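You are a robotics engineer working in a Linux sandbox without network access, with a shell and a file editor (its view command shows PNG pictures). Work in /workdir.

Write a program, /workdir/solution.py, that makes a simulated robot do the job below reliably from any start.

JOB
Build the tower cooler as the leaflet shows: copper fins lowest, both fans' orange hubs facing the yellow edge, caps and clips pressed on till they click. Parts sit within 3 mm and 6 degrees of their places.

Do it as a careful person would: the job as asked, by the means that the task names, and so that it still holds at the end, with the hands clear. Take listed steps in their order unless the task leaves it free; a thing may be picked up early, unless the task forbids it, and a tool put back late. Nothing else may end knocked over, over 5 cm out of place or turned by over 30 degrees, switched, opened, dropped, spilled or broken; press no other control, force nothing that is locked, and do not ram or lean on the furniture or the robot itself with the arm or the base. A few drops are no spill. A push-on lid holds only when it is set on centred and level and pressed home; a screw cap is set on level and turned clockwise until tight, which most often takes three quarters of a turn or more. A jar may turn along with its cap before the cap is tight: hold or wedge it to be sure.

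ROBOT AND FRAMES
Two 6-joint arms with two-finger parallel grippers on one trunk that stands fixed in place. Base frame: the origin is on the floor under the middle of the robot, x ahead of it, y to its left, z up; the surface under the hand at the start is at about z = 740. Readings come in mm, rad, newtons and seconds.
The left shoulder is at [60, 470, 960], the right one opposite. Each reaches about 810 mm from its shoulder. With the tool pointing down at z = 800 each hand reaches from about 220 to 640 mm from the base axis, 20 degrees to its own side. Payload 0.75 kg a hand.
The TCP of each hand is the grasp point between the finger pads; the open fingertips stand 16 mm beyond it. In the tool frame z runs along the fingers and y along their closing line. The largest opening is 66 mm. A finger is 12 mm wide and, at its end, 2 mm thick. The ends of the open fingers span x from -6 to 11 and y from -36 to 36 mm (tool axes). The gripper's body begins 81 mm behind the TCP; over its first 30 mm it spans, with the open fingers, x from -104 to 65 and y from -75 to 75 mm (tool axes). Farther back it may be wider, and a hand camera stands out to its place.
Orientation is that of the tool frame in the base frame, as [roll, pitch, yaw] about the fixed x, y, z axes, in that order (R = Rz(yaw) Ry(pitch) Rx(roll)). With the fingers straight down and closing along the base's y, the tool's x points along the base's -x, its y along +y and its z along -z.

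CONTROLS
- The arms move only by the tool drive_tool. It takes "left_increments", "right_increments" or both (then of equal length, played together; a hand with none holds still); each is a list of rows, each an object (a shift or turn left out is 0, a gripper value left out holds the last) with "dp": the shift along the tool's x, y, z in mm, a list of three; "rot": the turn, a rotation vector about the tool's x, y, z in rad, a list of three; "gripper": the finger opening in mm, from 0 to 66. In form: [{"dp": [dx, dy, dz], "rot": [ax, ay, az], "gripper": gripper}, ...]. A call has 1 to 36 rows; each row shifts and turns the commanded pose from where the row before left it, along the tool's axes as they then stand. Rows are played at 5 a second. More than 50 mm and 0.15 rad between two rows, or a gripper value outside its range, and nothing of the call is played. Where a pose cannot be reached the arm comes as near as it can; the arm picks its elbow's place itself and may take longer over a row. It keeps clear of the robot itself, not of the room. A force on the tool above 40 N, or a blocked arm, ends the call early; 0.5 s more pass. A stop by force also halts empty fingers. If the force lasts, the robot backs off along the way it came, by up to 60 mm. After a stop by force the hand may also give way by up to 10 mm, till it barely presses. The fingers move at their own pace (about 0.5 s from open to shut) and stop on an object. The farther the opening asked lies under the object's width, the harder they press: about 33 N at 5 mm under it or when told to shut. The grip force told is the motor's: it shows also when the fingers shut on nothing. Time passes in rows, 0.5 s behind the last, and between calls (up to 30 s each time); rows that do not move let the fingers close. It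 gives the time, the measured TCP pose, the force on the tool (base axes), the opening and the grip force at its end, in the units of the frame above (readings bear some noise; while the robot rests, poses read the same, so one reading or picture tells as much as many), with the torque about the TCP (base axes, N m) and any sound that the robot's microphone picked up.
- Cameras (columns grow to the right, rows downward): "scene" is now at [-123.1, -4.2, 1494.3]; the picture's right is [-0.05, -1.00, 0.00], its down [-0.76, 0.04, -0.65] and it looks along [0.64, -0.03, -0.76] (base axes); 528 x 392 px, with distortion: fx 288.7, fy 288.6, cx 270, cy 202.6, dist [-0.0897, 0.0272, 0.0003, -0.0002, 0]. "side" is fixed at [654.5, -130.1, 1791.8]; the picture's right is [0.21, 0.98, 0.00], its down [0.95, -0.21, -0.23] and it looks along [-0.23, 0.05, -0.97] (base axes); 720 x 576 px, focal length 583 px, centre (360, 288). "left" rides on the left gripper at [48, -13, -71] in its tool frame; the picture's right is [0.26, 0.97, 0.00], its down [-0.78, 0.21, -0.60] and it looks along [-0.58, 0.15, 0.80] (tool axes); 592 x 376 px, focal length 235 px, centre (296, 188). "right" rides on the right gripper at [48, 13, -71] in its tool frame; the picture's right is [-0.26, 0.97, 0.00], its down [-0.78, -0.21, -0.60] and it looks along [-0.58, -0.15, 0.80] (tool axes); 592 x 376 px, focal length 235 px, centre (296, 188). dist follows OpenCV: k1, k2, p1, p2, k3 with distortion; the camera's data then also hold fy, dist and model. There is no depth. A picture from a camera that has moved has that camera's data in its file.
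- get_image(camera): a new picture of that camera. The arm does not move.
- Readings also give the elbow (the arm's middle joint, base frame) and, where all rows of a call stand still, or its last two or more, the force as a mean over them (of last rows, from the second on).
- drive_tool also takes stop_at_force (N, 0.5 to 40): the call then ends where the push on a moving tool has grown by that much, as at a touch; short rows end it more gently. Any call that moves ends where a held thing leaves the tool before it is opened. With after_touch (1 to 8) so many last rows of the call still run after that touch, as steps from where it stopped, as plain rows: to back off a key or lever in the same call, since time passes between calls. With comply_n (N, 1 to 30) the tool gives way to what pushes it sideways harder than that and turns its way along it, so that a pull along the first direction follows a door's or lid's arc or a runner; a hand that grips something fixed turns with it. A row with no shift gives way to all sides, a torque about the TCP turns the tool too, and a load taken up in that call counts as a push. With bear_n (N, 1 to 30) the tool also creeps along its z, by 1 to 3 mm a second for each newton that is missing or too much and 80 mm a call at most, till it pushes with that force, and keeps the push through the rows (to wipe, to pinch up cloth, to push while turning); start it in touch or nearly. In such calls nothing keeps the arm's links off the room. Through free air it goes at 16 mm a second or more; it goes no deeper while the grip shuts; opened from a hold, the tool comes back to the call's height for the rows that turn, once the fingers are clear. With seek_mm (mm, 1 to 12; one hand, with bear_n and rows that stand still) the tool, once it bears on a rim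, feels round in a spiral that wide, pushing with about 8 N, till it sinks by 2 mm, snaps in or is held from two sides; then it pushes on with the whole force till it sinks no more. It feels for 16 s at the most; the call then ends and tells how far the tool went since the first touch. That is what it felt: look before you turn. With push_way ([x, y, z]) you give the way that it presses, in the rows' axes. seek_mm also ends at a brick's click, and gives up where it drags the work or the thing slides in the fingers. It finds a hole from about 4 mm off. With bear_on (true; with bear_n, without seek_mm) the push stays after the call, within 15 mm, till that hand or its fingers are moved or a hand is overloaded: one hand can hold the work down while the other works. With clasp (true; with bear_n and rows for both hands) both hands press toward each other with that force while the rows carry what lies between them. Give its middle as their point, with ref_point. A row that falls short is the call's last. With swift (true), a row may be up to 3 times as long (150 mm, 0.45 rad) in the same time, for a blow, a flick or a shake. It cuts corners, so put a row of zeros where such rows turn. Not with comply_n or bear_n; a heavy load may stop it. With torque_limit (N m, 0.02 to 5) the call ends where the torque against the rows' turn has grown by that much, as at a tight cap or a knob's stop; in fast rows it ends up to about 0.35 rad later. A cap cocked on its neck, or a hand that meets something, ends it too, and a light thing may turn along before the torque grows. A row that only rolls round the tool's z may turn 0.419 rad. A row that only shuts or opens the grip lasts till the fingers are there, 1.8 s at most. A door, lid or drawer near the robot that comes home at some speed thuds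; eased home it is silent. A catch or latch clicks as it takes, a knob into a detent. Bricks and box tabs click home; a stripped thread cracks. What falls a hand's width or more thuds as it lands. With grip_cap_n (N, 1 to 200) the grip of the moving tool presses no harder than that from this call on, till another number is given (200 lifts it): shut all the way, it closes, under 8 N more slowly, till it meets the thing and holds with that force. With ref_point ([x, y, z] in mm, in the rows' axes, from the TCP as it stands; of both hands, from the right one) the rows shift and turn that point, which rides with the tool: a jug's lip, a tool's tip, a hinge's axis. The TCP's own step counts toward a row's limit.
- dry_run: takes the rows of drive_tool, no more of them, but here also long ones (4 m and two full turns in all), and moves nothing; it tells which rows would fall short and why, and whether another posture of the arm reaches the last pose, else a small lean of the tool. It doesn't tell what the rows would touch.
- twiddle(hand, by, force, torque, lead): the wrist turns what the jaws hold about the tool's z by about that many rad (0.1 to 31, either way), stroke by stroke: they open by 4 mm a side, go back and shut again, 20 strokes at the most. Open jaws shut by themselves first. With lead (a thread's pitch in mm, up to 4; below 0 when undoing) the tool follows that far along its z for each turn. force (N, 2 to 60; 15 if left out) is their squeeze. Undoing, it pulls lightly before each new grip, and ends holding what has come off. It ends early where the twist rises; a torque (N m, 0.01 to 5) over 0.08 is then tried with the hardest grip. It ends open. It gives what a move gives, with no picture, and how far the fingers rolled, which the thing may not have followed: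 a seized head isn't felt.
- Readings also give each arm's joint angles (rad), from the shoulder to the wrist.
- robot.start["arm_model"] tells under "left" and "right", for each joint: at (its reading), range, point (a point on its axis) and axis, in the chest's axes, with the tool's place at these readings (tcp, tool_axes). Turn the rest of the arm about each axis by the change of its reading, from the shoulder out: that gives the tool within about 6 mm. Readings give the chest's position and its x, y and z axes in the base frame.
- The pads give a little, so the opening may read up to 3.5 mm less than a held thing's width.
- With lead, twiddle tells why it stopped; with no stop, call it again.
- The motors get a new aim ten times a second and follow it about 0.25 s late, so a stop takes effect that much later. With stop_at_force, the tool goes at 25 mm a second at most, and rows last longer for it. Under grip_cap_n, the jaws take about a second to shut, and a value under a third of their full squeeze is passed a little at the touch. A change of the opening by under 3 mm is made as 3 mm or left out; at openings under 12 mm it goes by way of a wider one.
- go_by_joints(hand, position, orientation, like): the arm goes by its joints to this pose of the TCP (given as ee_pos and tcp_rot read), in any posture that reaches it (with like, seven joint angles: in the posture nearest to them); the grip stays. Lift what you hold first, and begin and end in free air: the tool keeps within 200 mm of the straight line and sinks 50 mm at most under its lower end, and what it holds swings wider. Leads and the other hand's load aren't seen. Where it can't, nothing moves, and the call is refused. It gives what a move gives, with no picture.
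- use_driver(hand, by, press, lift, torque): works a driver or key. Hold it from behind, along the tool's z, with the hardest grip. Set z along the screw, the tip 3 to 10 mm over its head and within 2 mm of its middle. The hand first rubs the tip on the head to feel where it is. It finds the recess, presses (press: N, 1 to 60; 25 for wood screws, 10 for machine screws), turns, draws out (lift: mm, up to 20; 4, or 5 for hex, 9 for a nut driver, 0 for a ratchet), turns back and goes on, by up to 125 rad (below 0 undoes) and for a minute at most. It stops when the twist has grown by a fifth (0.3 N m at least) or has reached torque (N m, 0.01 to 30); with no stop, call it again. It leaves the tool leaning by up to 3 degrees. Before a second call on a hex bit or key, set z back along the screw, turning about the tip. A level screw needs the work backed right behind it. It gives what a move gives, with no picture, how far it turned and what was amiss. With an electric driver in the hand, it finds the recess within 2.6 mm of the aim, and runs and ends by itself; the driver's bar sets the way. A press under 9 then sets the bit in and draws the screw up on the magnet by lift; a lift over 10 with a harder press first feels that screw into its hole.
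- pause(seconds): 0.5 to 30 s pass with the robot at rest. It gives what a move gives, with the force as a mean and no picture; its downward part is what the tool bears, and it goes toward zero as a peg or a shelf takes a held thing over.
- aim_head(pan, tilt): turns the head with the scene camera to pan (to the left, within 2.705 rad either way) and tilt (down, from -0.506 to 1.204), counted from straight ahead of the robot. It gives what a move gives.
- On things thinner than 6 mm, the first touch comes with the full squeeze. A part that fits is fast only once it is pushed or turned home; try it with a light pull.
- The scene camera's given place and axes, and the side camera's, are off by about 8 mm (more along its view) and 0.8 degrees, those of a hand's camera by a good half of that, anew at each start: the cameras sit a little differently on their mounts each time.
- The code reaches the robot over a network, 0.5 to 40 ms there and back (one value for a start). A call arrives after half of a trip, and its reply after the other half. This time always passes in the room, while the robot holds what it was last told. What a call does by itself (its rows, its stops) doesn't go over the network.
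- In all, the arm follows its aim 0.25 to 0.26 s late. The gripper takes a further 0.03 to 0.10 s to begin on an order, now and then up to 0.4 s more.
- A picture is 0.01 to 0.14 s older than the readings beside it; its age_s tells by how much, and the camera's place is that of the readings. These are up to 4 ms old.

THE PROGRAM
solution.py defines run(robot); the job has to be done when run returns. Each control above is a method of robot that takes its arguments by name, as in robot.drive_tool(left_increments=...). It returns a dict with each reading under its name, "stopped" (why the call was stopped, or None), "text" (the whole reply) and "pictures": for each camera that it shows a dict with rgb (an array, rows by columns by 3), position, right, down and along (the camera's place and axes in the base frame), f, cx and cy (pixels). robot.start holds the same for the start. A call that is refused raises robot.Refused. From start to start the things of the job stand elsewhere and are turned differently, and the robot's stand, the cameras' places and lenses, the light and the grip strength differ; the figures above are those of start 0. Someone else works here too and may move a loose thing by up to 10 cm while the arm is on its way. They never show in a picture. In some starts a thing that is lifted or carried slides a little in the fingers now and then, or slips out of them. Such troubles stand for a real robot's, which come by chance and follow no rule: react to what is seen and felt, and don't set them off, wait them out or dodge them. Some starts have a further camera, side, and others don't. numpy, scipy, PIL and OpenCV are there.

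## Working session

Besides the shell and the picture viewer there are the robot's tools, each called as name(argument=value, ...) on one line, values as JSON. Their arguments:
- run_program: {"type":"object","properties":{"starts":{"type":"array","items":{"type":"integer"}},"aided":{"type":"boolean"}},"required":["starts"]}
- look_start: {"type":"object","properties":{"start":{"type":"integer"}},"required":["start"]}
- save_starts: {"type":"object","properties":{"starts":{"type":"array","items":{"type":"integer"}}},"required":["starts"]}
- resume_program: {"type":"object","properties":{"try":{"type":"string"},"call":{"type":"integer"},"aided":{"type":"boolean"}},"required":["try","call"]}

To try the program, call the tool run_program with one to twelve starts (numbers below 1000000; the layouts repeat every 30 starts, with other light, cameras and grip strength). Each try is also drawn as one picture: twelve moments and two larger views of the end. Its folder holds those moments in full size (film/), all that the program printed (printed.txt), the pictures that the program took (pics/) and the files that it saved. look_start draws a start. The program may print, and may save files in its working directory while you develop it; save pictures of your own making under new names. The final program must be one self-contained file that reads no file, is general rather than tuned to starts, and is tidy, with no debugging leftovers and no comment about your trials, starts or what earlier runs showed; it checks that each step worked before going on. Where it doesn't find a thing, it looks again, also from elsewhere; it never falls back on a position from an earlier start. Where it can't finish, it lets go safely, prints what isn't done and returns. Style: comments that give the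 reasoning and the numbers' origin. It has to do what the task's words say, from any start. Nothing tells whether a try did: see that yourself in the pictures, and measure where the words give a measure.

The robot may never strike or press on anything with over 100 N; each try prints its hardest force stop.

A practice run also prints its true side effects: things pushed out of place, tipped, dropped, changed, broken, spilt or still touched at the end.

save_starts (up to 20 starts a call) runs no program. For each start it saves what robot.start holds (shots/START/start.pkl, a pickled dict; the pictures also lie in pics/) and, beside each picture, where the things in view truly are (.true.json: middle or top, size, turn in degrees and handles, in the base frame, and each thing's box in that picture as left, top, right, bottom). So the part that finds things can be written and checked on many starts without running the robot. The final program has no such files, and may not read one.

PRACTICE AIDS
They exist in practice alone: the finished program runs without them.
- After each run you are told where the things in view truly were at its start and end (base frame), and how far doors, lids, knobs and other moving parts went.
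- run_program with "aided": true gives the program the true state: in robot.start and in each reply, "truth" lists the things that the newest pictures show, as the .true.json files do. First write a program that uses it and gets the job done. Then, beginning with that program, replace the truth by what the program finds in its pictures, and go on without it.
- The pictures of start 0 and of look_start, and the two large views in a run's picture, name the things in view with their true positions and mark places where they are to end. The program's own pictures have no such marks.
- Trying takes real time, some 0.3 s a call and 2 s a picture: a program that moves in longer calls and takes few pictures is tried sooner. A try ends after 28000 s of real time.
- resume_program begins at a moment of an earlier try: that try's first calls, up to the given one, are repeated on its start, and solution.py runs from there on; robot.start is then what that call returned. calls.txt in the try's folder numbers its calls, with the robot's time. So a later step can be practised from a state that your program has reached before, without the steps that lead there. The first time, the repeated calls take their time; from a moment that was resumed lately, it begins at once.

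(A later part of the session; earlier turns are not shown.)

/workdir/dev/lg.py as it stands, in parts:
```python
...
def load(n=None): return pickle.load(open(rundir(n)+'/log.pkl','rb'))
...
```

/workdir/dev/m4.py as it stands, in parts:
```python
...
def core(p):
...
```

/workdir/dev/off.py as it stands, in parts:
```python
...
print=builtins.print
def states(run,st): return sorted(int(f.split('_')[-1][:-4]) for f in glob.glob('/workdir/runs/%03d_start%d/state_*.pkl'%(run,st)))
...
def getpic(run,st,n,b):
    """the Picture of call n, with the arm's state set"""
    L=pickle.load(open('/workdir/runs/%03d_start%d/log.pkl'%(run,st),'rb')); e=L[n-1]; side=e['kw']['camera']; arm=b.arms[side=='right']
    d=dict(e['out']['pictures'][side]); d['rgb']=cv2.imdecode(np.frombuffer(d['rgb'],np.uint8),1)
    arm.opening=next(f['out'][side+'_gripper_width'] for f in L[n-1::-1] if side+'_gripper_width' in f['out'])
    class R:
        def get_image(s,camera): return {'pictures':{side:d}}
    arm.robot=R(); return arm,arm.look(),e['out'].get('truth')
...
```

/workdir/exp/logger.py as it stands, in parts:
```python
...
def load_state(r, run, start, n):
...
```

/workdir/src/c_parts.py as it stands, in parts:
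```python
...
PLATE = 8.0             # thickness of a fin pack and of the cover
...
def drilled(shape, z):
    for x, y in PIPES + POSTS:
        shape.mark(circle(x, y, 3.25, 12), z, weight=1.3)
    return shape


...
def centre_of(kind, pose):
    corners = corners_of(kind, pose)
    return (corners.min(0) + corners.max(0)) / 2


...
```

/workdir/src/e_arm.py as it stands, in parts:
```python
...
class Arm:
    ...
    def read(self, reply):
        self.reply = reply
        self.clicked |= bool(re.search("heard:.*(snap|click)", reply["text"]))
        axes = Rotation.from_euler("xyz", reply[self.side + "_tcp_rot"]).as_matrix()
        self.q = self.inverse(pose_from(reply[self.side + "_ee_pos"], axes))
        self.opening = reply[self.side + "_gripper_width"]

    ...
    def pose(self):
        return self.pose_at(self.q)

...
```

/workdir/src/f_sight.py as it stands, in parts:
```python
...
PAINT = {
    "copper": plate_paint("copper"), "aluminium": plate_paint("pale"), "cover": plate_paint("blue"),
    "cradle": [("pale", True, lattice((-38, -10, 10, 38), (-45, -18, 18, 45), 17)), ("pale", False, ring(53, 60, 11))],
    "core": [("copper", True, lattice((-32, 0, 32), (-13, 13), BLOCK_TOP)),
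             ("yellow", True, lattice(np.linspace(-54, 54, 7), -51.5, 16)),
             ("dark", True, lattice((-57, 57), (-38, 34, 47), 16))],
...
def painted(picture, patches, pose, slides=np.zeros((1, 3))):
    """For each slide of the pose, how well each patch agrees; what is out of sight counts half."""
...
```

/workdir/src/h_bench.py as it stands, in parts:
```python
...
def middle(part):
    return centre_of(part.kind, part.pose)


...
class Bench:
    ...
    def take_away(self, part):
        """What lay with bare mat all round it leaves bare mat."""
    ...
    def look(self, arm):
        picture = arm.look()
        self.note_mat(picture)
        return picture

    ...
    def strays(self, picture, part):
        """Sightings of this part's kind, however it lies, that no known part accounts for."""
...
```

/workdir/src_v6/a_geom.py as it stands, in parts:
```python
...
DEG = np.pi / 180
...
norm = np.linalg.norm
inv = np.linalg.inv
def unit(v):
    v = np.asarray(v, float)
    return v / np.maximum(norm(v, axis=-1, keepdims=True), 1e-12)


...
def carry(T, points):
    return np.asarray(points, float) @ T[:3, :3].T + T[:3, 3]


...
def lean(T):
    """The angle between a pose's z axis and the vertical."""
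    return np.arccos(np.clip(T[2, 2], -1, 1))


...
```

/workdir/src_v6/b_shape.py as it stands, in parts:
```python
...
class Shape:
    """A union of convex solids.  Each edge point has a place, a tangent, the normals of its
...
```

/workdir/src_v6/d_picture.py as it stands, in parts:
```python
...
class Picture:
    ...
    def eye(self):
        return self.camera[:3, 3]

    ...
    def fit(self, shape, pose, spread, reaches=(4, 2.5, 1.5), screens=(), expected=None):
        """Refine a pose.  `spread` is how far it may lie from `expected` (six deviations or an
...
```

```bash
cd /workdir; cat src/f_sight.py; sed -n 75,148p src/c_parts.py
```

```text
# ======================================================================================
# Sighting parts anywhere in a picture: colours propose, edges decide.
# ======================================================================================
MAT = np.array([83.0, 142.0, 148.0])    # the mat's usual colour serves as the white balance


@functools.lru_cache(1)
def colours(picture):
    """Masks by name.  Hue is in degrees, saturation runs to 1 and value to 255."""
    def split(rgb):
        h, s, v = cv2.split(cv2.cvtColor(rgb, cv2.COLOR_RGB2HSV))
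        return h, s, v, (h > 165) & (h < 200) & (s > 0.3) & (v > 50) & (picture.blind == 0)

    rgb = picture.image
    mat = split(rgb)[3]
    if mat.sum() > 1500:
        rgb = (rgb * MAT / np.median(rgb[mat], axis=0)).astype(np.float32)
    h, s, v, mat = split(rgb)
    warmth = (rgb[..., 0] - rgb[..., 2]) / (v + 1)
    copper = (h >= 11) & (h < 34) & (s > 0.38) & (v > 45)
    dark = (v < 55) | ((v < 110) & (s < 0.3))
    return {"mat": mat, "copper": copper, "dark": dark, "frame": dark | copper,
            "red": ((h > 340) | (h < 11)) & (s > 0.35) & (v > 45),
            "yellow": (h > 38) & (h < 75) & (s > 0.42) & (v > 110),
            "blue": (h > 208) & (h < 245) & (s > 0.42) & (v > 55),
            "pale": (v > 125) & (s < 0.25) & (warmth < 0.1)}


def ring(x, y, z):
    points = lattice(np.linspace(-x, x, 6), np.linspace(-y, y, 5), z)
    return points[(np.abs(points[:, 0]) == x) | (np.abs(points[:, 1]) == y)]


def plate_paint(colour):
    return [(colour, True, lattice((-34, -25, -8, 8, 25, 34), (-16, -5, 5, 16), PLATE)), (colour, False, ring(47, 29, 4))]


# For each kind: (colour, whether it must be there or must not, points in the part's frame).
PAINT = {
    "copper": plate_paint("copper"), "aluminium": plate_paint("pale"), "cover": plate_paint("blue"),
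    "cradle": [("pale", True, lattice((-38, -10, 10, 38), (-45, -18, 18, 45), 17)), ("pale", False, ring(53, 60, 11))],
    "core": [("copper", True, lattice((-32, 0, 32), (-13, 13), BLOCK_TOP)),
             ("yellow", True, lattice(np.linspace(-54, 54, 7), -51.5, 16)),
             ("dark", True, lattice((-57, 57), (-38, 34, 47), 16))],
    "fan": [("frame", True, np.vstack([lattice((-35, -18, 0, 18, 35), (-8, 8), 78), lattice((-35, 35), (-8, 8), (4, 14, 66))])),
            ("frame", False, np.vstack([ring(46, 18, 82), ring(46, 18, 0)]))],
    "clip": [("red", True, np.vstack([lattice(0, np.linspace(-47, 47, 7), 20), lattice(0, 0, (4, 8, 12))])),
             ("red", False, np.vstack([lattice(0, (-45, -25, 0, 25, 45), 33), lattice(0, (-30, -18, 18, 30), 6)]))]}
# How each kind is found lying: packs lie on pegs in a tray, a clip on its side, where the
# socket props it up by 6 degrees.  Each is (pose, turn after which it looks the same).
RESTS = {"copper": (shift(z=TABLE + 15), np.pi), "aluminium": (shift(z=TABLE + 15), np.pi),
         "cover": (shift(z=TABLE), np.pi), "cradle": (shift(z=TABLE), np.pi), "core": (shift(z=TABLE), 2 * np.pi),
         "fan": (shift(z=TABLE), np.pi), "clip": (shift(z=TABLE + 10) @ turn(y=96 * DEG), 2 * np.pi)}
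# And how else it may lie after a fall.
LEANING = [(turn(x=40 * DEG), 2 * np.pi), (turn(y=40 * DEG), 2 * np.pi)]
TUMBLES = {"fan": [(turn(x=90 * DEG), np.pi / 2), LEANING[0]], "clip": [(np.eye(4), np.pi), (turn(y=np.pi), np.pi)],
           "cradle": [(turn(x=np.pi), np.pi), (turn(x=90 * DEG), 2 * np.pi), (turn(y=90 * DEG), 2 * np.pi), *LEANING],
           **dict.fromkeys(PLATES, [(turn(x=90 * DEG), np.pi), *LEANING])}
Lie = collections.namedtuple("Lie", "rest period paint")
# The least share of edges and agreement of colours at which a sighting is believed.
PROOF = {"core": (0.66, 0.7), "cradle": (0.73, 0.72), "copper": (0.76, 0.8), "aluminium": (0.75, 0.82),
         "cover": (0.75, 0.8), "fan": (0.65, 0.7), "clip": (0.64, 0.82)}
BENCH = lattice(np.arange(170, 800, 4), np.arange(-640, 520, 4), 0)


def painted(picture, patches, pose, slides=np.zeros((1, 3))):
    """For each slide of the pose, how well each patch agrees; what is out of sight counts half."""
    scores = []
    for colour, wanted, points in patches:
        pixels = picture.project(carry(pose, points) + slides[:, None])
        scores.append(np.where(picture.shows(pixels), picture.at(colours(picture)[colour], pixels) == wanted, 0.5).mean(1))
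    return np.array(scores)


def lies_of(kind):
    """The ways in which a part can lie, the usual one first."""
    lies, inside = [Lie(*RESTS[kind], PAINT[kind])], PAINT[kind][0]
    for axes, period in TUMBLES.get(kind, ()):
        x, y, z = np.ptp(corners_of(kind, axes), axis=0) / 2
        rest = shift(*(TABLE + z) * UP - centre_of(kind, axes)) @ axes
        around = np.vstack([ring(x + 6, y + 6, height) for height in (TABLE, TABLE + 2 * z)])
        lies.append(Lie(rest, period, [inside, (inside[0], False, carry(inv(rest), around))]))
    return lies


def proposals(picture, lie, least, places):
    """Poses at these places at which the colours look like a part that lies this way, best first."""
    (colour, _, points), found = lie.paint[0], []
    pixels = picture.project(places + (0, 0, carry(lie.rest, points)[:, 2].max()))
    seeds = places[picture.shows(pixels) & picture.at(cv2.dilate(colours(picture)[colour].astype(np.uint8), np.ones((3, 3))) > 0, pixels)]
    for yaw in np.arange(0, lie.period - 0.01, 10 * DEG):
        pose = turn(z=yaw) @ lie.rest
        middle = shift(*-carry(pose, points).mean(0)[:2]) @ pose
        slides = seeds[painted(picture, [(colour, True, points[::3])], middle, seeds)[0] > 0.65]
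        scores = painted(picture, lie.paint, middle, slides)
        good = (scores[0] > 0.7) & (scores.min(0) > 0.45) & (scores.mean(0) > least)
        found += [(score, slide, middle) for score, slide in zip(scores.mean(0)[good], slides[good])]
    found.sort(key=lambda item: -item[0])
    kept = []
    for score, slide, middle in found:
        if len(kept) < 7 and all(norm(slide - other) > 24 for other, _ in kept):
            kept.append((slide, shift(*slide) @ middle))
    return [pose for _, pose in kept]


def turned(pose, angle, about=(0, 0, 0)):
    """The pose turned about the vertical through one of its points."""
    pivot = carry(pose, about)
    return shift(*pivot) @ turn(z=angle) @ shift(*-pivot) @ pose


def sighted(picture, kind, lie, tumbled=False, places=BENCH):
    """Fits for the parts of a kind that the picture shows well.  What has tumbled may lie higher
    or lower than it should, or lean on something."""
    shape, (least_share, least_paint), found = SHAPES[kind], PROOF[kind], []
    spread, tilts = (8, 15, 8, 0.15, 0.15, 0.15) if kind == "clip" else (15, 15, 8, 0.03, 0.03, 0.15), [(0, 0)]
    if tumbled:
        spread, least_paint = (15, 15, 15, 0.25, 0.25, 0.25), least_paint - 0.08
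        tilts += [(0.3, 0), (-0.3, 0), (0, 0.25), (0, -0.25)]
    for pose in proposals(picture, lie, least_paint - 0.04, places):
        pivot = pose @ inv(lie.rest) @ shift(*centre_of(kind, lie.rest))
        starts = [pivot @ turn(*tilt, a * DEG) @ inv(pivot) @ pose for a in (-8, 0, 8) for tilt in tilts]
        fit = picture.find(shape, starts, 7, spread, keep=1 + len(tilts))
        if tumbled:
            fit = picture.fit(shape, fit.pose, spread)
        in_view = fit.seen / picture.edges_of(shape, fit.pose, whole=True)[:, 13].sum()
        if fit.share > least_share and in_view > 0.55 and painted(picture, lie.paint, fit.pose).mean() > least_paint:
            found.append(fit)
    return found


def distinct(fits, place):
    """The fits, best first, less those whose place(pose) is that of a better one."""
    fits = sorted(fits, key=lambda fit: -fit.merit)
    return [fit for k, fit in enumerate(fits) if all(norm(place(fit.pose) - place(better.pose)) > 22 for better in fits[:k])]


def parts_in(picture):
    """(kind, fit) for all that lies as usual."""
    return ([(kind, fit) for kind in PROOF for fit in distinct(sighted(picture, kind, lies_of(kind)[0]), lambda pose: pose[:3, 3])]
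            + [("cap", fit) for fit in caps_in(picture)])


def caps_in(picture, grounds=()):
    """Fits for the pale blobs of a cap's size, on the bench or on one of the grounds (shape, pose).
    Each pins down only the line of sight."""
    pale = colours(picture)["pale"].astype(np.uint8)
    count, labels, stats, middles = cv2.connectedComponentsWithStats(pale)
    thickness = cv2.distanceTransform(pale, cv2.DIST_L2, 5)
    found = []
    for i in np.flatnonzero(stats[1:, cv2.CC_STAT_AREA] > 10) + 1:
        x, y, w, h, area = stats[i]
        place = picture.on_plane(middles[i], TABLE + 12)
        for shape, pose in grounds:
            ray = np.linspace(picture.eye, place, 200)
            hits = ray[shape.depth(carry(inv(pose), ray - 10 * UP)) > 0]
            place = hits[0] if len(hits) else place
        sight = place - picture.eye
        scale = sight @ picture.camera[:3, 2] / picture.focal                 # mm per pixel
        size = area * scale ** 2 * (unit(sight) @ picture.camera[:3, 2])      # a cap shows 113 to 180 square mm
        radius = thickness[y:y + h, x:x + w][labels[y:y + h, x:x + w] == i].max() * scale
        if (65 < size < 300 and radius > 3.8 and area > 0.5 * w * h and picture.shows(np.array([[x, y], [x + w, y + h]])).all()
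                and (place[:2] > BENCH[0, :2]).all() and (place[:2] < BENCH[-1, :2]).all()):
            info = np.zeros((6, 6))
            info[:3, :3] = (np.eye(3) - np.outer(unit(sight), unit(sight))) / (1.0 + scale) ** 2
            found.append(Fit(shift(*place - 10 * UP), info, 0.8, 1.0))
    return found


def tilt_of(pose):
    """Degrees: 0 for what is upright, 90 for what lies on its side, 180 for what is upside down."""
    return 90 * round(lean(pose) / (90 * DEG))


def cap_at(place, tilt, yaw=0.0):
    """The pose of a cap with its middle at this place."""
    return shift(*place) @ turn(z=yaw) @ turn(y=tilt * DEG) @ shift(z=-6)


def on_mat(kind, tilt):
    """How a part rests on the mat, upright or with this tilt."""
    if kind == "cap":
        return cap_at((0, 0, TABLE + 6), tilt)
    return shift(z=TABLE + 7.7) @ turn(y=96 * DEG) if kind == "clip" and tilt else shift(z=TABLE)


def grounded(kind, pose):
    """The pose with the lowest face square on the mat, if it is within 15 degrees and 8 mm of that; else None."""
    up = pose[2, :3]
    square = pose @ turn(*np.cross(np.sign(up) * (np.abs(up) > np.cos(15 * DEG)), up))
    square = shift(*(centre_of(kind, pose) - centre_of(kind, square))[:2], TABLE - corners_of(kind, square)[:, 2].min()) @ square
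    near = np.abs(up).max() > np.cos(15 * DEG) and abs(centre_of(kind, square) - centre_of(kind, pose))[2] < 8
    return square if near and kind != "clip" else None


def cap_merit(picture, fit):
    """From above, a cap on its side is nearly a square.  But its highlights run along its
    axis, and its open end is dark."""
    pose, eye = fit.pose, carry(inv(fit.pose), picture.eye) - (0, 0, 6)
    facing = unit(eye)[2]
    grey = picture.image.sum(2)
    side = carry(pose, 6 * unit(eye * (1, 1, 0)) + lattice((-2, 0, 2), (-2, 0, 2), (3, 5, 7, 9)))
    axis = unit(picture.project(side[0] + pose[:3, 2]) - picture.project(side[0]))
    slopes = np.stack([picture.at(slope, picture.project(side)).sum(1) for slope in picture.slopes], 1)
    stripes = 1 - 2 * ((slopes @ axis) ** 2).sum() / ((slopes ** 2).sum() + 1) if abs(facing) < 0.7 else 0.0
    end = 12.3 * (facing > 0)
    centre = picture.at(grey, picture.project(carry(pose, lattice((-1, 1), (-1, 1), end)))).mean()
    rim = picture.at(grey, picture.project(carry(pose, np.c_[circle(0, 0, 4.4), np.full(20, end)]))).mean()
    hole = np.clip((0.85 - centre / (rim + 1)) / 0.15, -1, 1) if abs(facing) > 0.4 else 0.0
    return fit.share + 0.12 * min(stripes, 0.3) - 0.1 * np.sign(facing) * hole


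def cap_near(picture, expected, reach):
    """The fit of a cap near the expected one, however it lies."""
    shape, place, fits = SHAPES["cap"], carry(expected, (0, 0, 6)), []
    yaw = heading(expected, 1) - np.pi / 2
    for tilt, turns in ((0, 1), (180, 1), (90, 12)):
        spread = (8, 8, 8, 0.3 if tilt == 90 else 0.01, 0.01, 0.01)
        for pose in picture.search(shape, [cap_at(place, tilt, yaw + k * np.pi / 6) for k in range(turns)], reach, keep=1 + turns):
            fits.append(picture.fit(shape, pose, spread, (2.5, 1.5, 1.2)))
    fit = max(fits, key=lambda fit: cap_merit(picture, fit) + 0.06 * (fit.pose[:3, 2] @ expected[:3, 2] > 0.8))
    # So small a thing tells its distance badly, but it rests as expected, on the mat, or on a plate 8 mm thick.
    pixel, tilt, yaw = picture.project(carry(fit.pose, (0, 0, 6))), tilt_of(fit.pose), heading(fit.pose, 1) - np.pi / 2
    spread = (0.3, 5, 5, 0.1, 0.01, 0.01) if tilt == 90 else (5, 5, 0.3, 0.01, 0.01, 0.01)
    fits = [picture.fit(shape, cap_at(picture.on_plane(pixel, z), tilt, yaw), spread, (1.5, 1.2)) for z in (place[2], TABLE + 6, TABLE + 14)]
    print("   heights", [round(fit.share, 2) for fit in fits], round(place[2] - TABLE - 6))
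    return max(fits, key=lambda fit: fit.share + 0.04 * (fit is fits[0]))


def hub_vote(picture, pose, screens):
    """Positive if this fan's orange hub is on its -y face, negative if on the other; 0 if the
    picture cannot tell."""
    eye = carry(inv(pose), picture.eye) - (0, 0, 40)
    side = np.sign(eye[1])
    facing = (abs(eye[1]) - 12.5) / norm(eye)
    points = carry(pose, lattice((-5, 0, 5), 12 * side, (35, 40, 45)))
    pixels = picture.project(points)
    hidden = any(shape.hides(carry(inv(T), picture.eye), carry(inv(T), points)).any() for shape, T in screens)
    if facing < 0.15 or hidden or not picture.shows(pixels).all():
        return 0.0
    orange = picture.at(colours(picture)["copper"], pixels).mean()
    return -side * facing * (2 * orange - 0.5)
    """The sides mirror whatever is around, so the flat top counts most."""
    s = Shape(1.2).prism(circle(0, 0, 6, 24), 0, 11, weights=(0.6, 0.6, 0))
    s.mark(circle(0, 0, 3.2, 12), 0, turn(x=np.pi))
    return s.prism(circle(0, 0, 6, 24), 11, 12.3, circle(0, 0, 5.05, 24), weights=(0.6, 0, 1))


SHAPES = {"core": core_shape(), "cradle": cradle_shape(), "copper": plate_shape(2.3), "aluminium": plate_shape(2.3),
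          "cover": plate_shape(4.0), "fan": fan_shape(), "clip": clip_shape(), "cap": cap_shape()}


def corners_of(kind, pose):
    return carry(pose, np.vstack([corners for _, _, corners in SHAPES[kind].solids]))


def centre_of(kind, pose):
    corners = corners_of(kind, pose)
    return (corners.min(0) + corners.max(0)) / 2


# The fingers are wedges that toe in by 6 degrees, so they hold with their tips.  The middle
# of the tips' edge lies beside the TCP.
TIP = np.array([3.6, 0.0, 15.4])
PALM = -73.5        # along the tool's z: where the rods' tops were felt to touch between the fingers


def finger_shape(opening):
    return fingers_at(round(2 * opening) / 2)


@functools.lru_cache(None)
def fingers_at(opening):
    s = Shape(3.0)
    for side in (-1, 1):
        def section(x0, x1, y0, y1):
            return rectangle(x0, x1, *sorted([side * (opening / 2 + y0), side * (opening / 2 + y1)]))
        s.prism(section(-28.4, 12.9, 5.7, 25.8), -55, 0, section(-4.95, 4.95, -0.07, 1.8),
                shift(*TIP) @ turn(y=-0.057), (0, 1, 1))
        s.prism(section(-16, 29.2, 5.7, 36), -48.6, -37.6, section(-14, 21.2, 5.7, 25), weights=(0, 0, 0))
        s.prism(section(-18, 29.2, 5.7, 36), -64.6, -48.6, weights=(0, 0, 0))
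    return s


def box_points(x0, x1, y0, y1, z0, z1):
    """Points about 10 mm apart on a box's faces."""
    ticks = [np.linspace(a, b, int((b - a) / 10) + 2) for a, b in ((x0, x1), (y0, y1), (z0, z1))]
    grid = np.stack(np.meshgrid(*ticks), -1).reshape(-1, 3)
    return grid[((grid == (x0, y0, z0)) | (grid == (x1, y1, z1))).any(1)]


# Behind the fingers: the rail, a pad on one side, the camera on the other, and the wrist.
HAND_BODY = np.vstack([box_points(-30, 28, -75, 75, -102, -78), box_points(-104, -40, -26, 26, -130, -86),
                       box_points(30, 68, -26, 26, -92, -64), box_points(-32, 32, -32, 32, -230, -110)])


def finger_points(opening):
    """Points on the fingers, closest together near the tips."""
    up = np.array([0, 2, 4, 7, 10, 14, 19, 25, 33, 44, 55, 66, 80, 93])[:, None, None]
    x = np.interp(up, (0, 55, 64, 80, 93), (-1.4, -22, -22, -22, -22)), np.interp(up, (0, 50, 64, 80), (8.6, 19, 29, 29))
    y = np.interp(up, (0, 55), (0, 5.7)), np.interp(up, (0, 55, 64), (1.9, 25.8, 30))
    grid = np.broadcast_arrays(x[0] + (x[1] - x[0]) * np.linspace(0, 1, 4)[:, None],
                               opening / 2 + y[0] + (y[1] - y[0]) * np.array([0, 1]), TIP[2] - up)
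    points = np.stack(grid, -1).reshape(-1, 3)
    return np.vstack([points, points * (1, -1, 1)])


def hand_points(opening):
    return np.vstack([finger_points(opening), HAND_BODY])


def clears_rods(tool, opening):
    """Whether a hand with this pose on the core misses the rods, which could pass between its points."""
    axes = carry(inv(tool), [(x, y, z) for x, y in PIPES + POSTS for z in np.linspace(BLOCK_TOP, ROD_TOP, 22)])
    return finger_shape(opening).depth(axes).max() < -5.5 and (axes[np.abs(axes[:, 0]) < 72, 2] > PALM - 0.5).all()
```

```bash
cd /workdir; cat dev/show.py; python3 dev/show.py 50 21 592 594 596 598 344 346 2>&1 | tail -3
```

```text
import sys; sys.path.insert(0,'/workdir/dev')
from off import *
run,st=int(sys.argv[1]),int(sys.argv[2]); ns=[int(a) for a in sys.argv[3:]]
L=pickle.load(open('/workdir/runs/%03d_start%d/log.pkl'%(run,st),'rb'))
ims=[]
for n in ns:
    e=next(e for e in L if e['n']>=n and e['name']=='get_image')
    d=list(e['out']['pictures'].values())[0]; im=cv2.imdecode(np.frombuffer(d['rgb'],np.uint8),1)[:,:,::-1].copy()
    cv2.putText(im,str(e['n']),(5,20),0,0.6,(0,255,255),2); ims.append(im)
ims+=[ims[0]*0]*(len(ims)%2)
cv2.imwrite('/workdir/v/a.png',np.vstack([np.hstack(ims[i:i+2]) for i in range(0,len(ims),2)]))
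```

View /workdir/v/a.png

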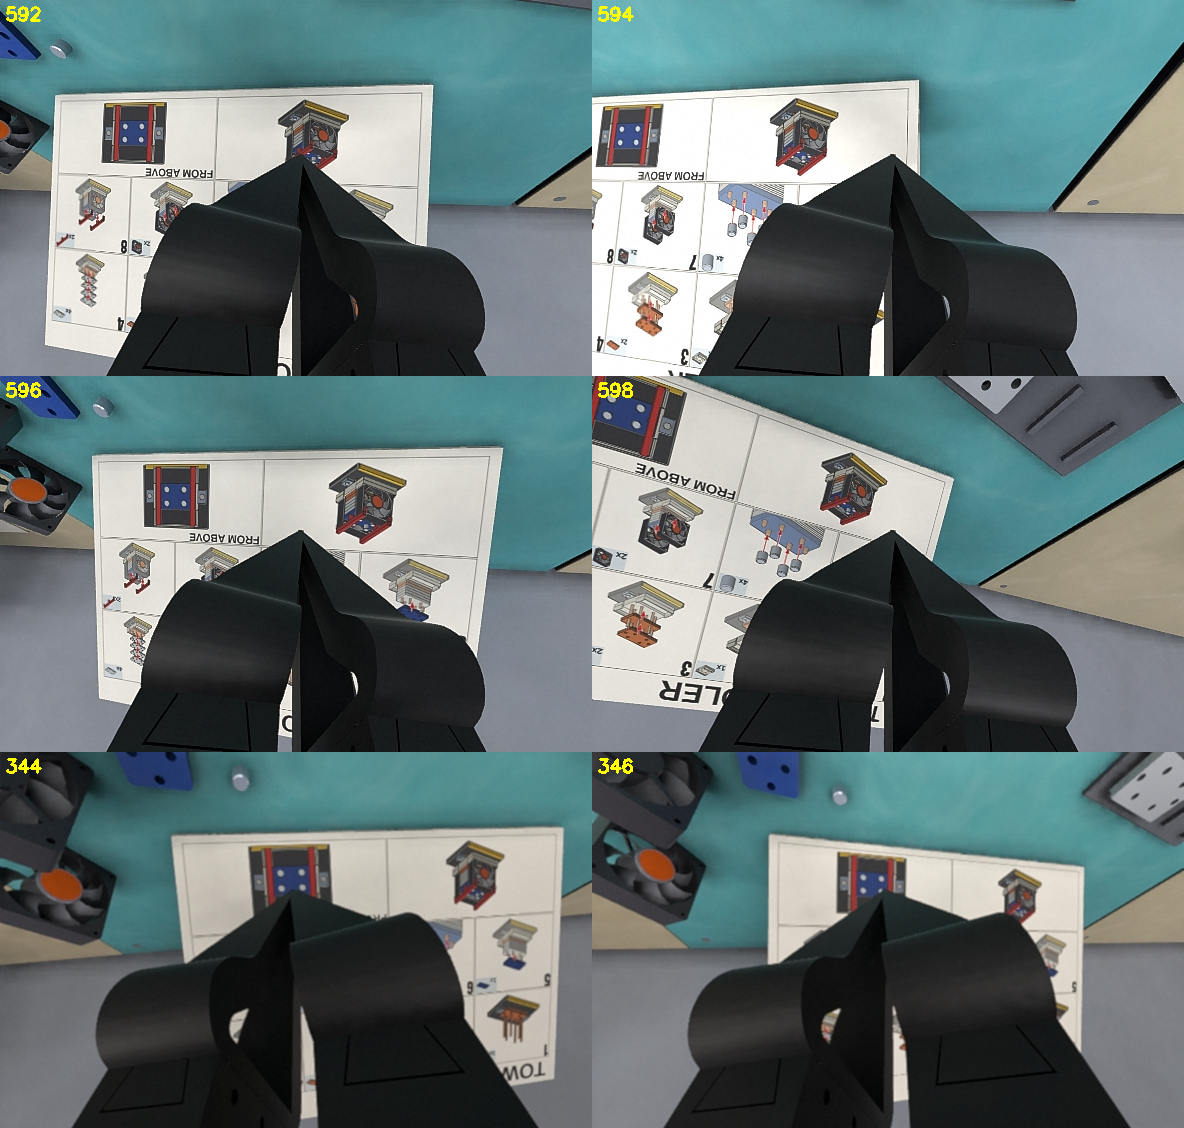

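```bash
cd /workdir; cat src/l_fitting.py
```

```text
# ======================================================================================
# Fitting a part to the tower.  The rods' pointed tips catch a hole from 1.5 mm off, and the
# pockets' sloping rims a fan from 2 mm off.  The arm gives by about 1 mm for each newton,
# so aiming some millimetres past a rim is a gentle way to feel whether the load got by it.
# ======================================================================================
NUDGES = [(0, 0), (0, 0), (1.3, 0), (-1.3, 0), (0, 1.3), (0, -1.3)]     # a fresh look first, then a little aside


class Fitter(Hauler):
    def vantage(self, arm, T, point):
        """The pose near T from which the camera, looking past the load, best fixes this point of the tower."""
        picture, best = copy.copy(arm.picture), (np.inf, T)
        lever = np.c_[np.eye(3), np.cross(np.eye(3), point)][:2]
        for aside in lattice((-50, -25, 0, 25, 60, 100), range(-125, 126, 25), (0, 30)):
            pose = shift(*aside[0] * unit(T[:3, 0] * (1, 1, 0)) + aside[1] * T[:3, 1] + aside[2] * UP) @ T
            if not arm.reaches(pose, 3):
                continue
            picture.camera = pose @ arm.mount
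            e = picture.edges_of(self.tower, self.core.pose, [(SHAPES[arm.load.kind], pose @ arm.grasp)])
            if len(e) > 40:
                J = picture.linearise(e, self.core.pose)[2]
                variance = inv(J.T @ (J * e[:, 13:]) / 9 + np.diag(np.array([10, 10, 1.5, 0.004, 0.004, 0.1]) ** -2.0))
                doubt = np.trace(lever @ variance @ lever.T) + (0.004 * norm(aside)) ** 2
                if doubt < best[0]:
                    best = doubt, pose
        print("   vantage %.2f" % np.sqrt(best[0]), offset(T, best[1])[:3])
        return best[1]

    def seated(self, arm, seat):
        """The hand's pose with its load on this seat."""
        return self.core.pose @ seat @ inv(arm.grasp)

    def height_over(self, arm, T):
        return (arm.pose @ arm.grasp - T @ arm.grasp)[2, 3]

    def take_aim(self, arm, seat, entry):
        """Look at the load and the tower from over the place where they first meet, `entry` above the seat."""
        self.other(arm).park()
        arm.travel(self.vantage(arm, shift(z=entry + 18) @ self.seated(arm, seat), seat[:3, 3] + entry * UP))
        picture = self.regard_load(arm)
        if not self.measure(picture, self.core, 10, (-4, 0, 4), [(SHAPES[arm.load.kind], arm.pose @ arm.grasp)], least=0.45):
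            raise self.lose(self.core)

    def hover(self, arm, T, entry):
        """Come down to just over `entry`.  Ever smaller steps keep the joints' friction on one side,
        so that each step can correct the last."""
        for height in (16, 11, 8, 6, 4.5, 3, 2):
            arm.move(shift(z=entry + height) @ T, pace=15)
            miss = (arm.pose @ arm.grasp - T @ arm.grasp)[:3, 3]
            if height <= 6 and norm(miss[:2]) < 0.5:
                break
        print("   hover h", height, "miss", miss - entry * UP)

    def sinks(self, arm, T, height, slack):
        """Lower the load to this height over pose T; whether it gets within `slack` of it."""
        arm.move(shift(z=height) @ T, pace=5 if self.height_over(arm, T) - height < 25 else 10, free=False)
        print("   sinks to %.1f: %.1f" % (height, self.height_over(arm, T)), (offset(T, arm.pose) * (1, 1, 0, 57, 57, 57))[[0, 1, 3, 4, 5]], arm.clicked)
        return self.height_over(arm, T) < height + slack

    def thread(self, arm, seat):
        """Slide a plate down the six rods."""
        entry = ROD_TOP - seat[2, 3]
        for nudge in NUDGES:
            self.take_aim(arm, seat, entry)
            T = self.seated(arm, seat @ shift(*nudge))
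            self.hover(arm, T, entry)
            if self.sinks(arm, T, entry - 9, 4.5) and (self.sinks(arm, T, -3, 6.5) or self.sinks(arm, T, -10, 13.5)):
                return
            arm.move(shift(z=entry + 18) @ T, pace=10)
        raise Trouble("the %s does not go onto the rods" % arm.load.kind)

    def stir(self, arm, T, force, radius):
        """Bear down from the present height over pose T and circle, which lets a load slide off a slope or a ledge."""
        T, k = shift(z=(arm.pose - T)[2, 3]) @ T, np.arange(13)
        places = radius * np.minimum(1, (12 - k) / 4)[:, None] * np.c_[np.cos(k * np.pi / 4), np.sin(k * np.pi / 4)]
        arm.follow([arm.joints_for(shift(*place) @ T) for place in places], free=False, press=force)

    def works_down(self, arm, T, force, radius, height):
        """Stir for as long as the load keeps sinking; whether it gets down to this height over pose T."""
        stalls = 0
        while stalls < 2:
            before = self.height_over(arm, T)
            self.stir(arm, T, force, radius + stalls)
            print("   stir %.1f -> %.1f" % (before, self.height_over(arm, T)), (arm.pose - T)[:2, 3], arm.reply[arm.side + "_force"], arm.clicked)
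            if self.height_over(arm, T) < height:
                return True
            stalls += before - self.height_over(arm, T) < 1
        return False

    def creep(self, arm, T, height):
        """Lower the load toward this height over pose T, in steps so small that a contact does not
        push the hand aside; how far above it the load stays."""
        before, now = np.inf, self.height_over(arm, T)
        while now > height + 1 and before - now > 0.8:
            arm.move(shift(z=max(now - 4, height - 1)) @ T, pace=5, free=False)
            before, now = now, self.height_over(arm, T)
        print("   hop %.1f" % now, (inv(self.core.pose) @ arm.pose @ arm.grasp)[:2, 3], arm.reply[arm.side + "_force"])
        return now - height

    def slot(self, arm, seat):
        """Lower a fan into its pocket.  It keeps clear of the packs, whose edges would catch it, steps
        inward to miss the pocket's rim, and then outward to miss the deck's edge."""
        def place(outward):
            return self.seated(arm, shift(along, (outward + aside) * np.sign(seat[1, 3])) @ seat)

        entry, rim = STACK_TOP - seat[2, 3], POCKET_DEPTH
        for tries in ([(0, 0), (0, 1.2), (1.5, 0), (-1.5, 0)], [(0, 0), (0, -1.2), (3, 0), (-3, 0)]):
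            along = aside = 0
            self.take_aim(arm, seat, entry)
            self.hover(arm, place(3.5), entry)
            for along, aside in tries if self.sinks(arm, place(3.5), entry - 10, 5) else ():
                self.hover(arm, place(2.5), rim)
                arm.move(shift(z=rim - 0.5) @ place(0.5), pace=5, free=False)
                if self.creep(arm, place(0.3), rim - 4) < 1.8:
                    arm.move(shift(z=rim - 4) @ place(1.8), free=False)
                    if self.creep(arm, place(1.8), 0) < 3 or self.works_down(arm, place(1.8), 4, 1.5, 3):
                        # A fan that rests on a corner swings in the fingers and only seems to sink.
                        self.regard_load(arm)
                        if lean(arm.pose @ arm.grasp) < 4 * DEG:
                            return
            arm.move(shift(z=entry + 18) @ place(3.5), pace=12)
        raise Trouble("the fan does not go into its pocket")

    def push(self, arm, T, forces):
        """Push straight down over pose T with each force in turn, until there is a click."""
        for force in forces:
            if arm.clicked or abs(arm.reply[arm.side + "_force"][2]) > 33:      # the robot stops itself at 40 N
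                break
            q = arm.joints_for(shift(z=(arm.pose - T)[2, 3]) @ T)
            lead = arm.strain(q, -force * UP)
            arm.drive([q - sag(q) + lead + np.clip(lead / 0.01, -1, 1) * PLAY] * 2)
            print("   push", force, (arm.pose - T)[:3, 3], arm.reply[arm.side + "_force"], arm.opening, arm.clicked)
        arm.relax()

    def snap_on(self, arm, seat):
        """Put a cap or a clip on its rod, and push as hard as the pads' friction allows."""
        entry = ROD_TOP - seat[2, 3]
        first = entry + 5 * (arm.load.kind == "clip")       # its legs meet the fans before that
        arm.clicked = False
        for nudge in NUDGES:
            self.take_aim(arm, seat, first)
            T = self.seated(arm, seat) @ shift(*nudge)
            self.hover(arm, T, first)
            self.sinks(arm, T, entry - 3, 0)
            # A cap that is pushed while it sits on the rod's point cocks; a clip is kept square by its legs.
            if self.works_down(arm, T, 3, 1.5, 3.5) or arm.clicked or arm.load.kind == "clip":
                self.push(arm, T, (6, 9, 12, 14))
                if arm.clicked or self.height_over(arm, T) < 4:
                    return
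            arm.move(shift(z=first + 18) @ T, pace=10)
        raise Trouble("the %s does not go onto its rod" % arm.load.kind)

    def press_home(self, arm, kind, seat):
        """Press on the top with the shut fingertips.  Their lower corner goes on the middle, or the part would cock."""
        pose, T = self.core.pose @ seat, self.seated(arm, seat)
        corner = min(carry(T, [TIP + (x, 0, 0.057 * x) for x in (-4.5, 4.5)]), key=lambda point: point[2])
        T = shift(*np.r_[pose[:2, 3], corners_of(kind, pose)[:, 2].max()] - corner) @ T
        self.other(arm).park()
        arm.travel(shift(z=22) @ T, grip=0)
        self.hover(arm, T, 3)
        arm.move(T, pace=4, free=False)
        self.push(arm, T, (6, 10, 14, 18, 22, 26, 30))
        arm.move(shift(z=22) @ T)

    def tug(self, arm, seat):
        """Grip the part on its rod and pull lightly; whether it is fast.  If not, push it on afresh."""
        T = self.core.pose @ seat @ inv(arm.held)
        arm.move(shift(z=25) @ T, grip=arm.hold.width + 9)
        self.hover(arm, T, 0)
        arm.move(shift(z=0.5) @ T, free=False)
        arm.set_grip(0)
        T = arm.pose
        arm.move(shift(z=5.5) @ T, pace=3, free=False)
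        rise = (arm.pose - T)[2, 3]
        print("   tug", rise, arm.opening, arm.reply[arm.side + "_force"])
        if rise > 2.5:
            self.works_down(arm, T, 3, 1, 2)
        self.push(arm, T, (6, 9, 12, 14))
        arm.set_grip(arm.hold.width + 9)
        arm.move(shift(z=25) @ T)
        return rise < 2

    def snaps_home(self, arm, kind, seat):
        """Press on a cap or a clip until it has clicked or proves fast; whether it does."""
        for _ in range(3):
            with contextlib.suppress(Trouble):      # the robot's own stop on force only ends one press
                if not arm.clicked:
                    self.press_home(arm, kind, seat)
                if arm.clicked or self.tug(arm, seat):
                    return True
        return arm.clicked

    def views_of_seat(self, arm, kind, seat):
        """Pictures of a seat: from where the hand has let go, and then from the sides.  Only its face shows how a fan stands."""
        pose = self.core.pose @ seat
        arm.travel(arm.drawn_in(shift(z=ROD_TOP - seat[2, 3] + 20) @ self.seated(arm, seat)), floor=TABLE + ROD_TOP + 18)
        if kind != "fan":
            yield self.look(arm)
        inward = heading(self.core.pose, 1) + np.pi * (seat[1, 3] > 0)
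        for aside in (0, 0.7, -0.7):
            looker = min(self.arms, key=lambda arm: abs(wrap(inward + aside - np.arctan2(*(pose[:2, 3] - arm.shoulder[:2])[::-1]))))
            yield self.view(looker, corners_of(kind, pose).mean(0), 190, inward + aside)

    def over_seat(self, arm, kind, seat):
        """Look for a part on its seat, above it, or (a fan) with one end on the pocket's wall; a sighting, or None."""
        places = [shift(z=rise) for rise in np.arange(0, POCKET_DEPTH + 4 if kind == "fan" else ROD_TOP - seat[2, 3] + 4, 5)]
        if kind == "fan":
            places += [shift(end * x, 0, 7) @ turn(y=-end * swing * DEG) for end in (-1, 1) for x, swing in ((3, 6), (5, 11), (12, 11), (22, 13))]
        elif kind in PLATES:    # if it is missing, the layer below looks just like it
            places.append(shift(z=-LAYER))
        for picture in filter(None, self.views_of_seat(arm, kind, seat)):
            self.measure(picture, self.core, 8, (0,), [(SHAPES[kind], self.core.pose @ seat)])
            home, screens = self.core.pose @ seat, [(self.tower, self.core.pose)]
            fits = [picture.fit(SHAPES[kind], home @ place, (2, 1.5, 2.5, 0.03, 0.03, 0.02), screens=screens) for place in places]
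            fit = max(fits, key=lambda fit: fit.share + 0.1 * (fit is fits[0]))
            print("   over_seat", kind, round(fit.share, 2), round(fit.seen), fits.index(fit), offset(home, fit.pose) * (1, 1, 1, 57, 57, 57))
            if fit.share > 0.55 and (fit.pose - home)[2, 3] > -LAYER / 4:
                return Sighting(picture, kind, fit, screens)
        return None

    def is_on(self, arm, part, seat, felt):
        """Whether a part that has left the hand is on its seat; if not, it is loose again.  What was
        felt to go on is doubted only if it is seen elsewhere."""
        def near():
            home = self.core.pose @ seat
            print("   near", offset(home, part.pose) * (1, 1, 1, 57, 57, 57))
            return (norm(middle(part) - centre_of(part.kind, home)) < (4.5 if part.kind == "fan" or not felt else 7)
                    and (part.kind != "fan" or norm(offset(home, part.pose)[3:]) < 5 * DEG))

        sighting = self.over_seat(arm, part.kind, seat)
        if sighting is None:
            felt &= part.kind not in PLATES     # these always show well
            if self.find_again(part, everywhere=not felt):
                return False
            if not felt:
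                raise Failure("a %s has been dropped and cannot be found" % part.kind)
            return True
        part.lay(sighting.pose, False)
        if near() and sighting.hub > -0.3:
            return True
        # One picture tells a distance poorly.
        if part.kind != "cap" and (near() if self.examine(part, [sighting]) else felt):
            return True
        self.loose.append(part)
        return False
```

```bash
cd /workdir; cat src/d_picture.py
```

```text
# ======================================================================================
# Pictures: a shape's pose is found by laying its edges on the picture's edges.
# ======================================================================================
class Fit:
    """A pose, how well the picture pins it down (information matrix, in its own axes), the
    share of its visible edges that were found, and how much edge was visible."""

    def __init__(self, pose, info, share, seen):
        self.pose, self.info, self.share, self.seen = pose, info, share, seen
        self.merit = share * seen ** 0.3    # of two poses that fit alike, the one that explains more is right


class Picture:
    """A hand camera's picture.  Poses go in and out in the frame in which `camera` is given."""

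    def __init__(self, data, camera):
        self.rgb = np.asarray(data["rgb"])
        self.focal = float(data["f"])
        self.centre = np.array([data["cx"], data["cy"]], float) - 0.5
        self.size = np.array(self.rgb.shape[1::-1])
        self.camera = camera
        self.blind = np.zeros(self.rgb.shape[:2], np.uint8)
        self.arm = self.q = None    # who took it, and at which joint readings

    def image(self):
        return cv2.GaussianBlur(self.rgb.astype(np.float32), (0, 0), 0.6)

    def slopes(self):
        return [cv2.Sobel(self.image, -1, *d) / 8 for d in ((1, 0), (0, 1))]

    def faint(self):
        """The least slope that counts as an edge.  Most of a picture is plain, so the median measures the grain."""
        return max(4.0, 3.5 * float(np.median(norm(self.slopes[0][::3, ::3], axis=2))))

    @property
    def eye(self):
        return self.camera[:3, 3]

    def project(self, points):
        X = (np.asarray(points, float) - self.eye) @ self.camera[:3, :3]
        return X[..., :2] / np.maximum(X[..., 2:], 1.0) * self.focal + self.centre

    def on_plane(self, pixels, z):
        """Where the rays through these pixels meet the level z."""
        p = (np.asarray(pixels, float) - self.centre) / self.focal
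        rays = np.concatenate([p, np.ones_like(p[..., :1])], -1) @ self.camera[:3, :3].T
        return self.eye + rays * (z - self.eye[2]) / np.minimum(rays[..., 2:], -1e-3)

    def at(self, layer, pixels):
        p = np.clip(np.rint(pixels), 0, self.size - 1).astype(int)
        return layer[p[..., 1], p[..., 0]]

    def shows(self, pixels):
        return ((pixels > 2) & (pixels < self.size - 3)).all(-1) & (self.at(self.blind, pixels) == 0)

    def outline(self, shape, pose, grow=0):
        """A mask of where a shape appears."""
        mask = np.zeros_like(self.blind)
        for _, _, corners in shape.solids:
            X = carry(pose, corners)
            X = X[(X - self.eye) @ self.camera[:3, 2] > 2]
            if len(X) > 2:
                hull = cv2.convexHull(np.rint(np.clip(self.project(X), -2e4, 2e4)).astype(np.int32))
                cv2.fillConvexPoly(mask, hull, 1)
        return cv2.dilate(mask, np.ones((2 * grow + 1,) * 2, np.uint8))

    def edges_of(self, shape, pose, screens=(), whole=False):
        """The shape's edge points that face the camera and aren't behind a screen (shape, pose);
        unless whole, only those in the clear part of the picture."""
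        e = shape.seen_from(carry(inv(pose), self.eye))
        if not whole:
            e = e[self.shows(self.project(carry(pose, e[:, :3])))]
        for other, other_pose in screens:
            back = inv(other_pose)
            e = e[~other.hides(carry(back, self.eye), carry(back @ pose, e[:, :3]), 0.6)]
        return e

    def linearise(self, e, pose):
        """Pixels, normals, and the pixels' motion along the normals per motion of the pose."""
        T = inv(self.camera) @ pose
        X = carry(T, e[:, :3])
        X[:, 2] = np.maximum(X[:, 2], 1.0)
        pixels = self.project(carry(pose, e[:, :3]))
        along = unit(self.project(carry(pose, e[:, :3] + 0.1 * e[:, 3:6])) - pixels)
        normals = np.c_[along[:, 1], -along[:, 0]]
        g = self.focal / X[:, 2:] * np.c_[normals, -(normals * X[:, :2]).sum(1) / X[:, 2]] @ T[:3, :3]
        return pixels, normals, np.c_[g, np.cross(e[:, :3], g)]

    def edges_near(self, pixels, normals, reach):
        """Offsets and merits of the three strongest colour steps along each normal."""
        s = np.arange(-reach - 1, reach + 1.01, 0.5)
        line = pixels[:, None] + normals[:, None] * s[:, None]
        beside = np.c_[-normals[:, 1], normals[:, 0]][:, None]
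        profile = sum(cv2.remap(self.image, (line + a * beside).astype(np.float32), None, cv2.INTER_LINEAR,
                                borderMode=cv2.BORDER_REPLICATE) for a in (-1.2, 0, 1.2)) / 3
        slope = norm(profile[:, 2:] - profile[:, :-2], axis=2)
        a, b, c = slope[:, :-2], slope[:, 1:-1], slope[:, 2:]
        peaks = np.where((b > a) & (b >= c), b, 0)
        places = s[2:-2] + np.clip(0.25 * (a - c) / np.minimum(a - 2 * b + c, -1e-6), -0.25, 0.25)
        best = np.argsort(-peaks, 1)[:, :3]
        peaks = np.take_along_axis(peaks, best, 1)
        merit = peaks ** 3 / (peaks ** 3 + self.faint ** 3) * np.sqrt(peaks / (peaks[:, :1] + 1e-6))
        return np.take_along_axis(places, best, 1), merit

    def fit(self, shape, pose, spread, reaches=(4, 2.5, 1.5), screens=(), expected=None):
        """Refine a pose.  `spread` is how far it may lie from `expected` (six deviations or an
        information matrix).  Each edge point is drawn to the steps near it, ever more choosily."""
        prior = np.diag(np.asarray(spread, float) ** -2) if np.ndim(spread) == 1 else spread
        expected = pose if expected is None else expected
        for reach in reaches:
            e = self.edges_of(shape, pose, screens)
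            if len(e) < 8:
                return Fit(pose, np.zeros((6, 6)), 0.0, 0.0)
            pixels, normals, J = self.linearise(e, pose)
            places, merit = self.edges_near(pixels, normals, reach)
            x, x0 = np.zeros(6), offset(expected, pose)
            for width in np.geomspace(0.6 * reach, 0.3 * reach, 6):
                pull = merit * np.exp(-0.5 * ((places - (J @ x)[:, None]) / width) ** 2)
                total = pull.sum(1)
                # Neighbouring points err alike, so each counts as if it were off by twice the width.
                weight = e[:, 13] * total / (total + 0.2) / (2 * width) ** 2
                info = J.T @ (J * weight[:, None])
                x = np.linalg.solve(info + prior, J.T @ (weight * (pull * places).sum(1) / (total + 1e-9)) - prior @ x0)
            pose = pose @ step(x)
        found = (merit * np.exp(-0.5 * ((places - (J @ x)[:, None]) / 0.8) ** 2)).max(1)
        return Fit(pose, info, float(found @ e[:, 13] / e[:, 13].sum()), float(e[:, 13].sum()))

    def maps(self):
        """For eight directions: how clearly an edge with that normal passes near each pixel."""
        (gx, gy), maps = self.slopes, []
        xx, xy, yy = (gx * gx).sum(2), (gx * gy).sum(2), (gy * gy).sum(2)
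        for a in np.arange(8) * np.pi / 8:
            energy = np.cos(a) ** 2 * xx + np.sin(2 * a) * xy + np.sin(a) ** 2 * yy
            clear = energy / (energy + (1.3 * self.faint) ** 2) * (energy / (xx + yy + 1e-3)) ** 3
            clear = cv2.dilate(clear.astype(np.float32), np.ones((2, 2), np.uint8), anchor=(0, 0))
            maps.append(cv2.GaussianBlur(clear, (0, 0), 0.9))
        return np.array(maps)

    def search(self, shape, poses, reach, screens=(), keep=3):
        """Slide each of the poses level, up to `reach` either way; the best few, best first."""
        found = []
        for pose in poses:
            e = self.edges_of(shape, pose, screens, whole=True)
            if len(e) < 8:
                continue
            e = e[::len(e) // 140 + 1]
            _, normals, _ = self.linearise(e, pose)
            way = np.rint(np.arctan2(normals[:, 1], normals[:, 0]) * 8 / np.pi).astype(int) % 8
            pitch = 1.6 * norm(pose[:3, 3] - self.eye) / self.focal
            ticks = np.arange(-int(reach / pitch), int(reach / pitch) + 1) * pitch
            slides = np.stack(np.meshgrid(ticks, ticks, [0.0]), -1).reshape(-1, 3)
            pixels = self.project(carry(pose, e[:, :3]) + slides[:, None])
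            p = np.clip(np.rint(pixels - 0.5), 0, self.size - 1).astype(int)
            # A point out of sight neither proves nor disproves the pose.
            scores = np.where(self.shows(pixels), self.maps[way, p[..., 1], p[..., 0]], 0.25) @ e[:, 13] / e[:, 13].sum()
            for _ in range(2):
                i = scores.argmax()
                found.append((scores[i], shift(*slides[i]) @ pose))
                scores[norm(slides - slides[i], axis=1) < 2.5 * pitch] = -1
        found.sort(key=lambda item: -item[0])
        return [pose for _, pose in found[:keep]]

    def find(self, shape, poses, reach, spread, screens=(), keep=3):
        """Search, refine the best few, and take the one that shows most edge."""
        fits = [self.fit(shape, pose, spread, screens=screens) for pose in self.search(shape, poses, reach, screens, keep)]
        return max(fits, key=lambda fit: fit.merit, default=Fit(poses[0], np.zeros((6, 6)), 0.0, 0.0))


def camera_mount(shots, nominal):
    """The camera's true pose in the tool frame, from where the dark fingers appear in these (picture's
    data, opening).  The mount is off by about 4.5 mm and 0.45 degrees, which is much for a grasp."""
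    views, pose = [(Picture(data, nominal), finger_shape(opening)) for data, opening in shots], np.eye(4)

    def outline(picture, fingers):
        eye, e, rim = carry(inv(pose), picture.eye), picture.edges_of(fingers, pose), Shape()
        sides = [((eye - e[:, :3]) * e[:, k:k + 3]).sum(1) > 0 for k in (6, 9)]
        rim.edges = e[sides[0] != sides[1]]
        return rim

    for reach, pitch in ((16, 1.6), (3, 0.6)):
        ticks = np.arange(-reach, reach + 0.01, pitch)
        slides, contrast = lattice(ticks, ticks, ticks), 0
        for picture, fingers in views:
            e, bright = outline(picture, fingers).edges, cv2.GaussianBlur(np.log(picture.image.sum(2) + 30), (0, 0), 1.5)
            _, normals, J = picture.linearise(e, pose)
            outward = 2 * pitch * normals * np.sign((J[:, :3] * (e[:, 6:9] + e[:, 9:12])).sum(1))[:, None]
            pixels = picture.project(carry(pose, e[:, :3]) + slides[:, None])
            contrast += np.clip(picture.at(bright, pixels + outward) - picture.at(bright, pixels - outward), -0.5, 0.7).mean(1)
        pose = shift(*slides[contrast.argmax()]) @ pose
    known, expected = prior_in(np.eye(3), (5, 5, 5, 0.006, 0.006, 0.006)), np.eye(4)
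    for picture, fingers in views:      # each picture adds to what the others have told
        fit = picture.fit(outline(picture, fingers), pose, known, expected=expected)
        known, expected, pose = known + fit.info, fit.pose, fit.pose
        print("   mount", round(fit.share, 2), offset(np.eye(4), pose) * (1, 1, 1, 57, 57, 57))
    return inv(pose) @ nominal
```

```bash
cd /workdir; cat > dev/fp.py <<'E'
import sys; sys.path.insert(0,'/workdir/dev')
from off import *
b=load_state(None,48,21,max(n for n in states(48,21) if n<=338))
L=pickle.load(open('/workdir/runs/050_start21/log.pkl','rb'))
part=min([p for p in b.loose if p.kind=='aluminium'],key=lambda p:norm(middle(p)-b.core.pose[:3,3])); b.take_away(part)
print([ (p.kind,middle(p)) for p in b.loose if p.kind=='aluminium'])
def getp(e):
    side=e['kw']['camera']; arm=b.arms[side=='right']
    d=dict(e['out']['pictures'][side]); d['rgb']=cv2.imdecode(np.frombuffer(d['rgb'],np.uint8),1)
    i=L.index(e); last=next(f['out'] for f in L[i::-1] if side+'_gripper_width' in f['out']); arm.read(last)
    class R:
        def get_image(s,camera): return {'pictures':{side:d}}
    arm.robot=R(); return arm.look()
holes=drilled(Shape(),PLATE)
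lo,hi=int(sys.argv[1]),int(sys.argv[2])
for e in L:
    if e['name']=='get_image' and lo<=e['n']<=hi:
        pic=getp(e); t=time.time()
        for s in b.strays(pic,part):
            T=s.pose; eye=unit(carry(inv(T),pic.eye)-(0,0,4))
            f=pic.fit(holes,T,(.01,)*3+(1e-4,)*3,(1.5,))
            print(e['n'],centre_of('aluminium',T).round(),'lean %.0f share %.2f merit %.2f facing %.2f holes %.2f/%.0f'%(lean(T)/DEG,s.share,s.merit,eye[2],f.share,f.seen),painted(pic,PAINT['aluminium'],T)[:,0])
E
timeout 500 python3 dev/fp.py 339 400 2>&1 | cut -c1-150 | head -90
```

```text
[('aluminium', array([537.51, 298.63, 759.37])), ('aluminium', array([465.04, 316.34, 759.21]))]
342 [683. -77. 740.] lean 40 share 0.94 merit 4.76 facing 0.01 holes 0.00/0 [0.96 0.92]
342 [ 657. -136.  759.] lean 40 share 0.91 merit 4.60 facing 0.01 holes 0.00/0 [0.92 1.  ]
342 [ 671. -153.  747.] lean 40 share 0.90 merit 4.57 facing 0.00 holes 0.00/0 [1. 1.]
342 [ 650. -165.  764.] lean 40 share 0.77 merit 2.87 facing 0.00 holes 0.00/0 [0.96 1.  ]
Traceback (most recent call last):
  File "/workdir/dev/fp.py", line 18, in <module>
    pic=getp(e); t=time.time()
  File "/workdir/dev/fp.py", line 10, in getp
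    i=L.index(e); last=next(f['out'] for f in L[i::-1] if side+'_gripper_width' in f['out']); arm.read(last)
ValueError: The truth value of an array with more than one element is ambiguous. Use a.any() or a.all()
```

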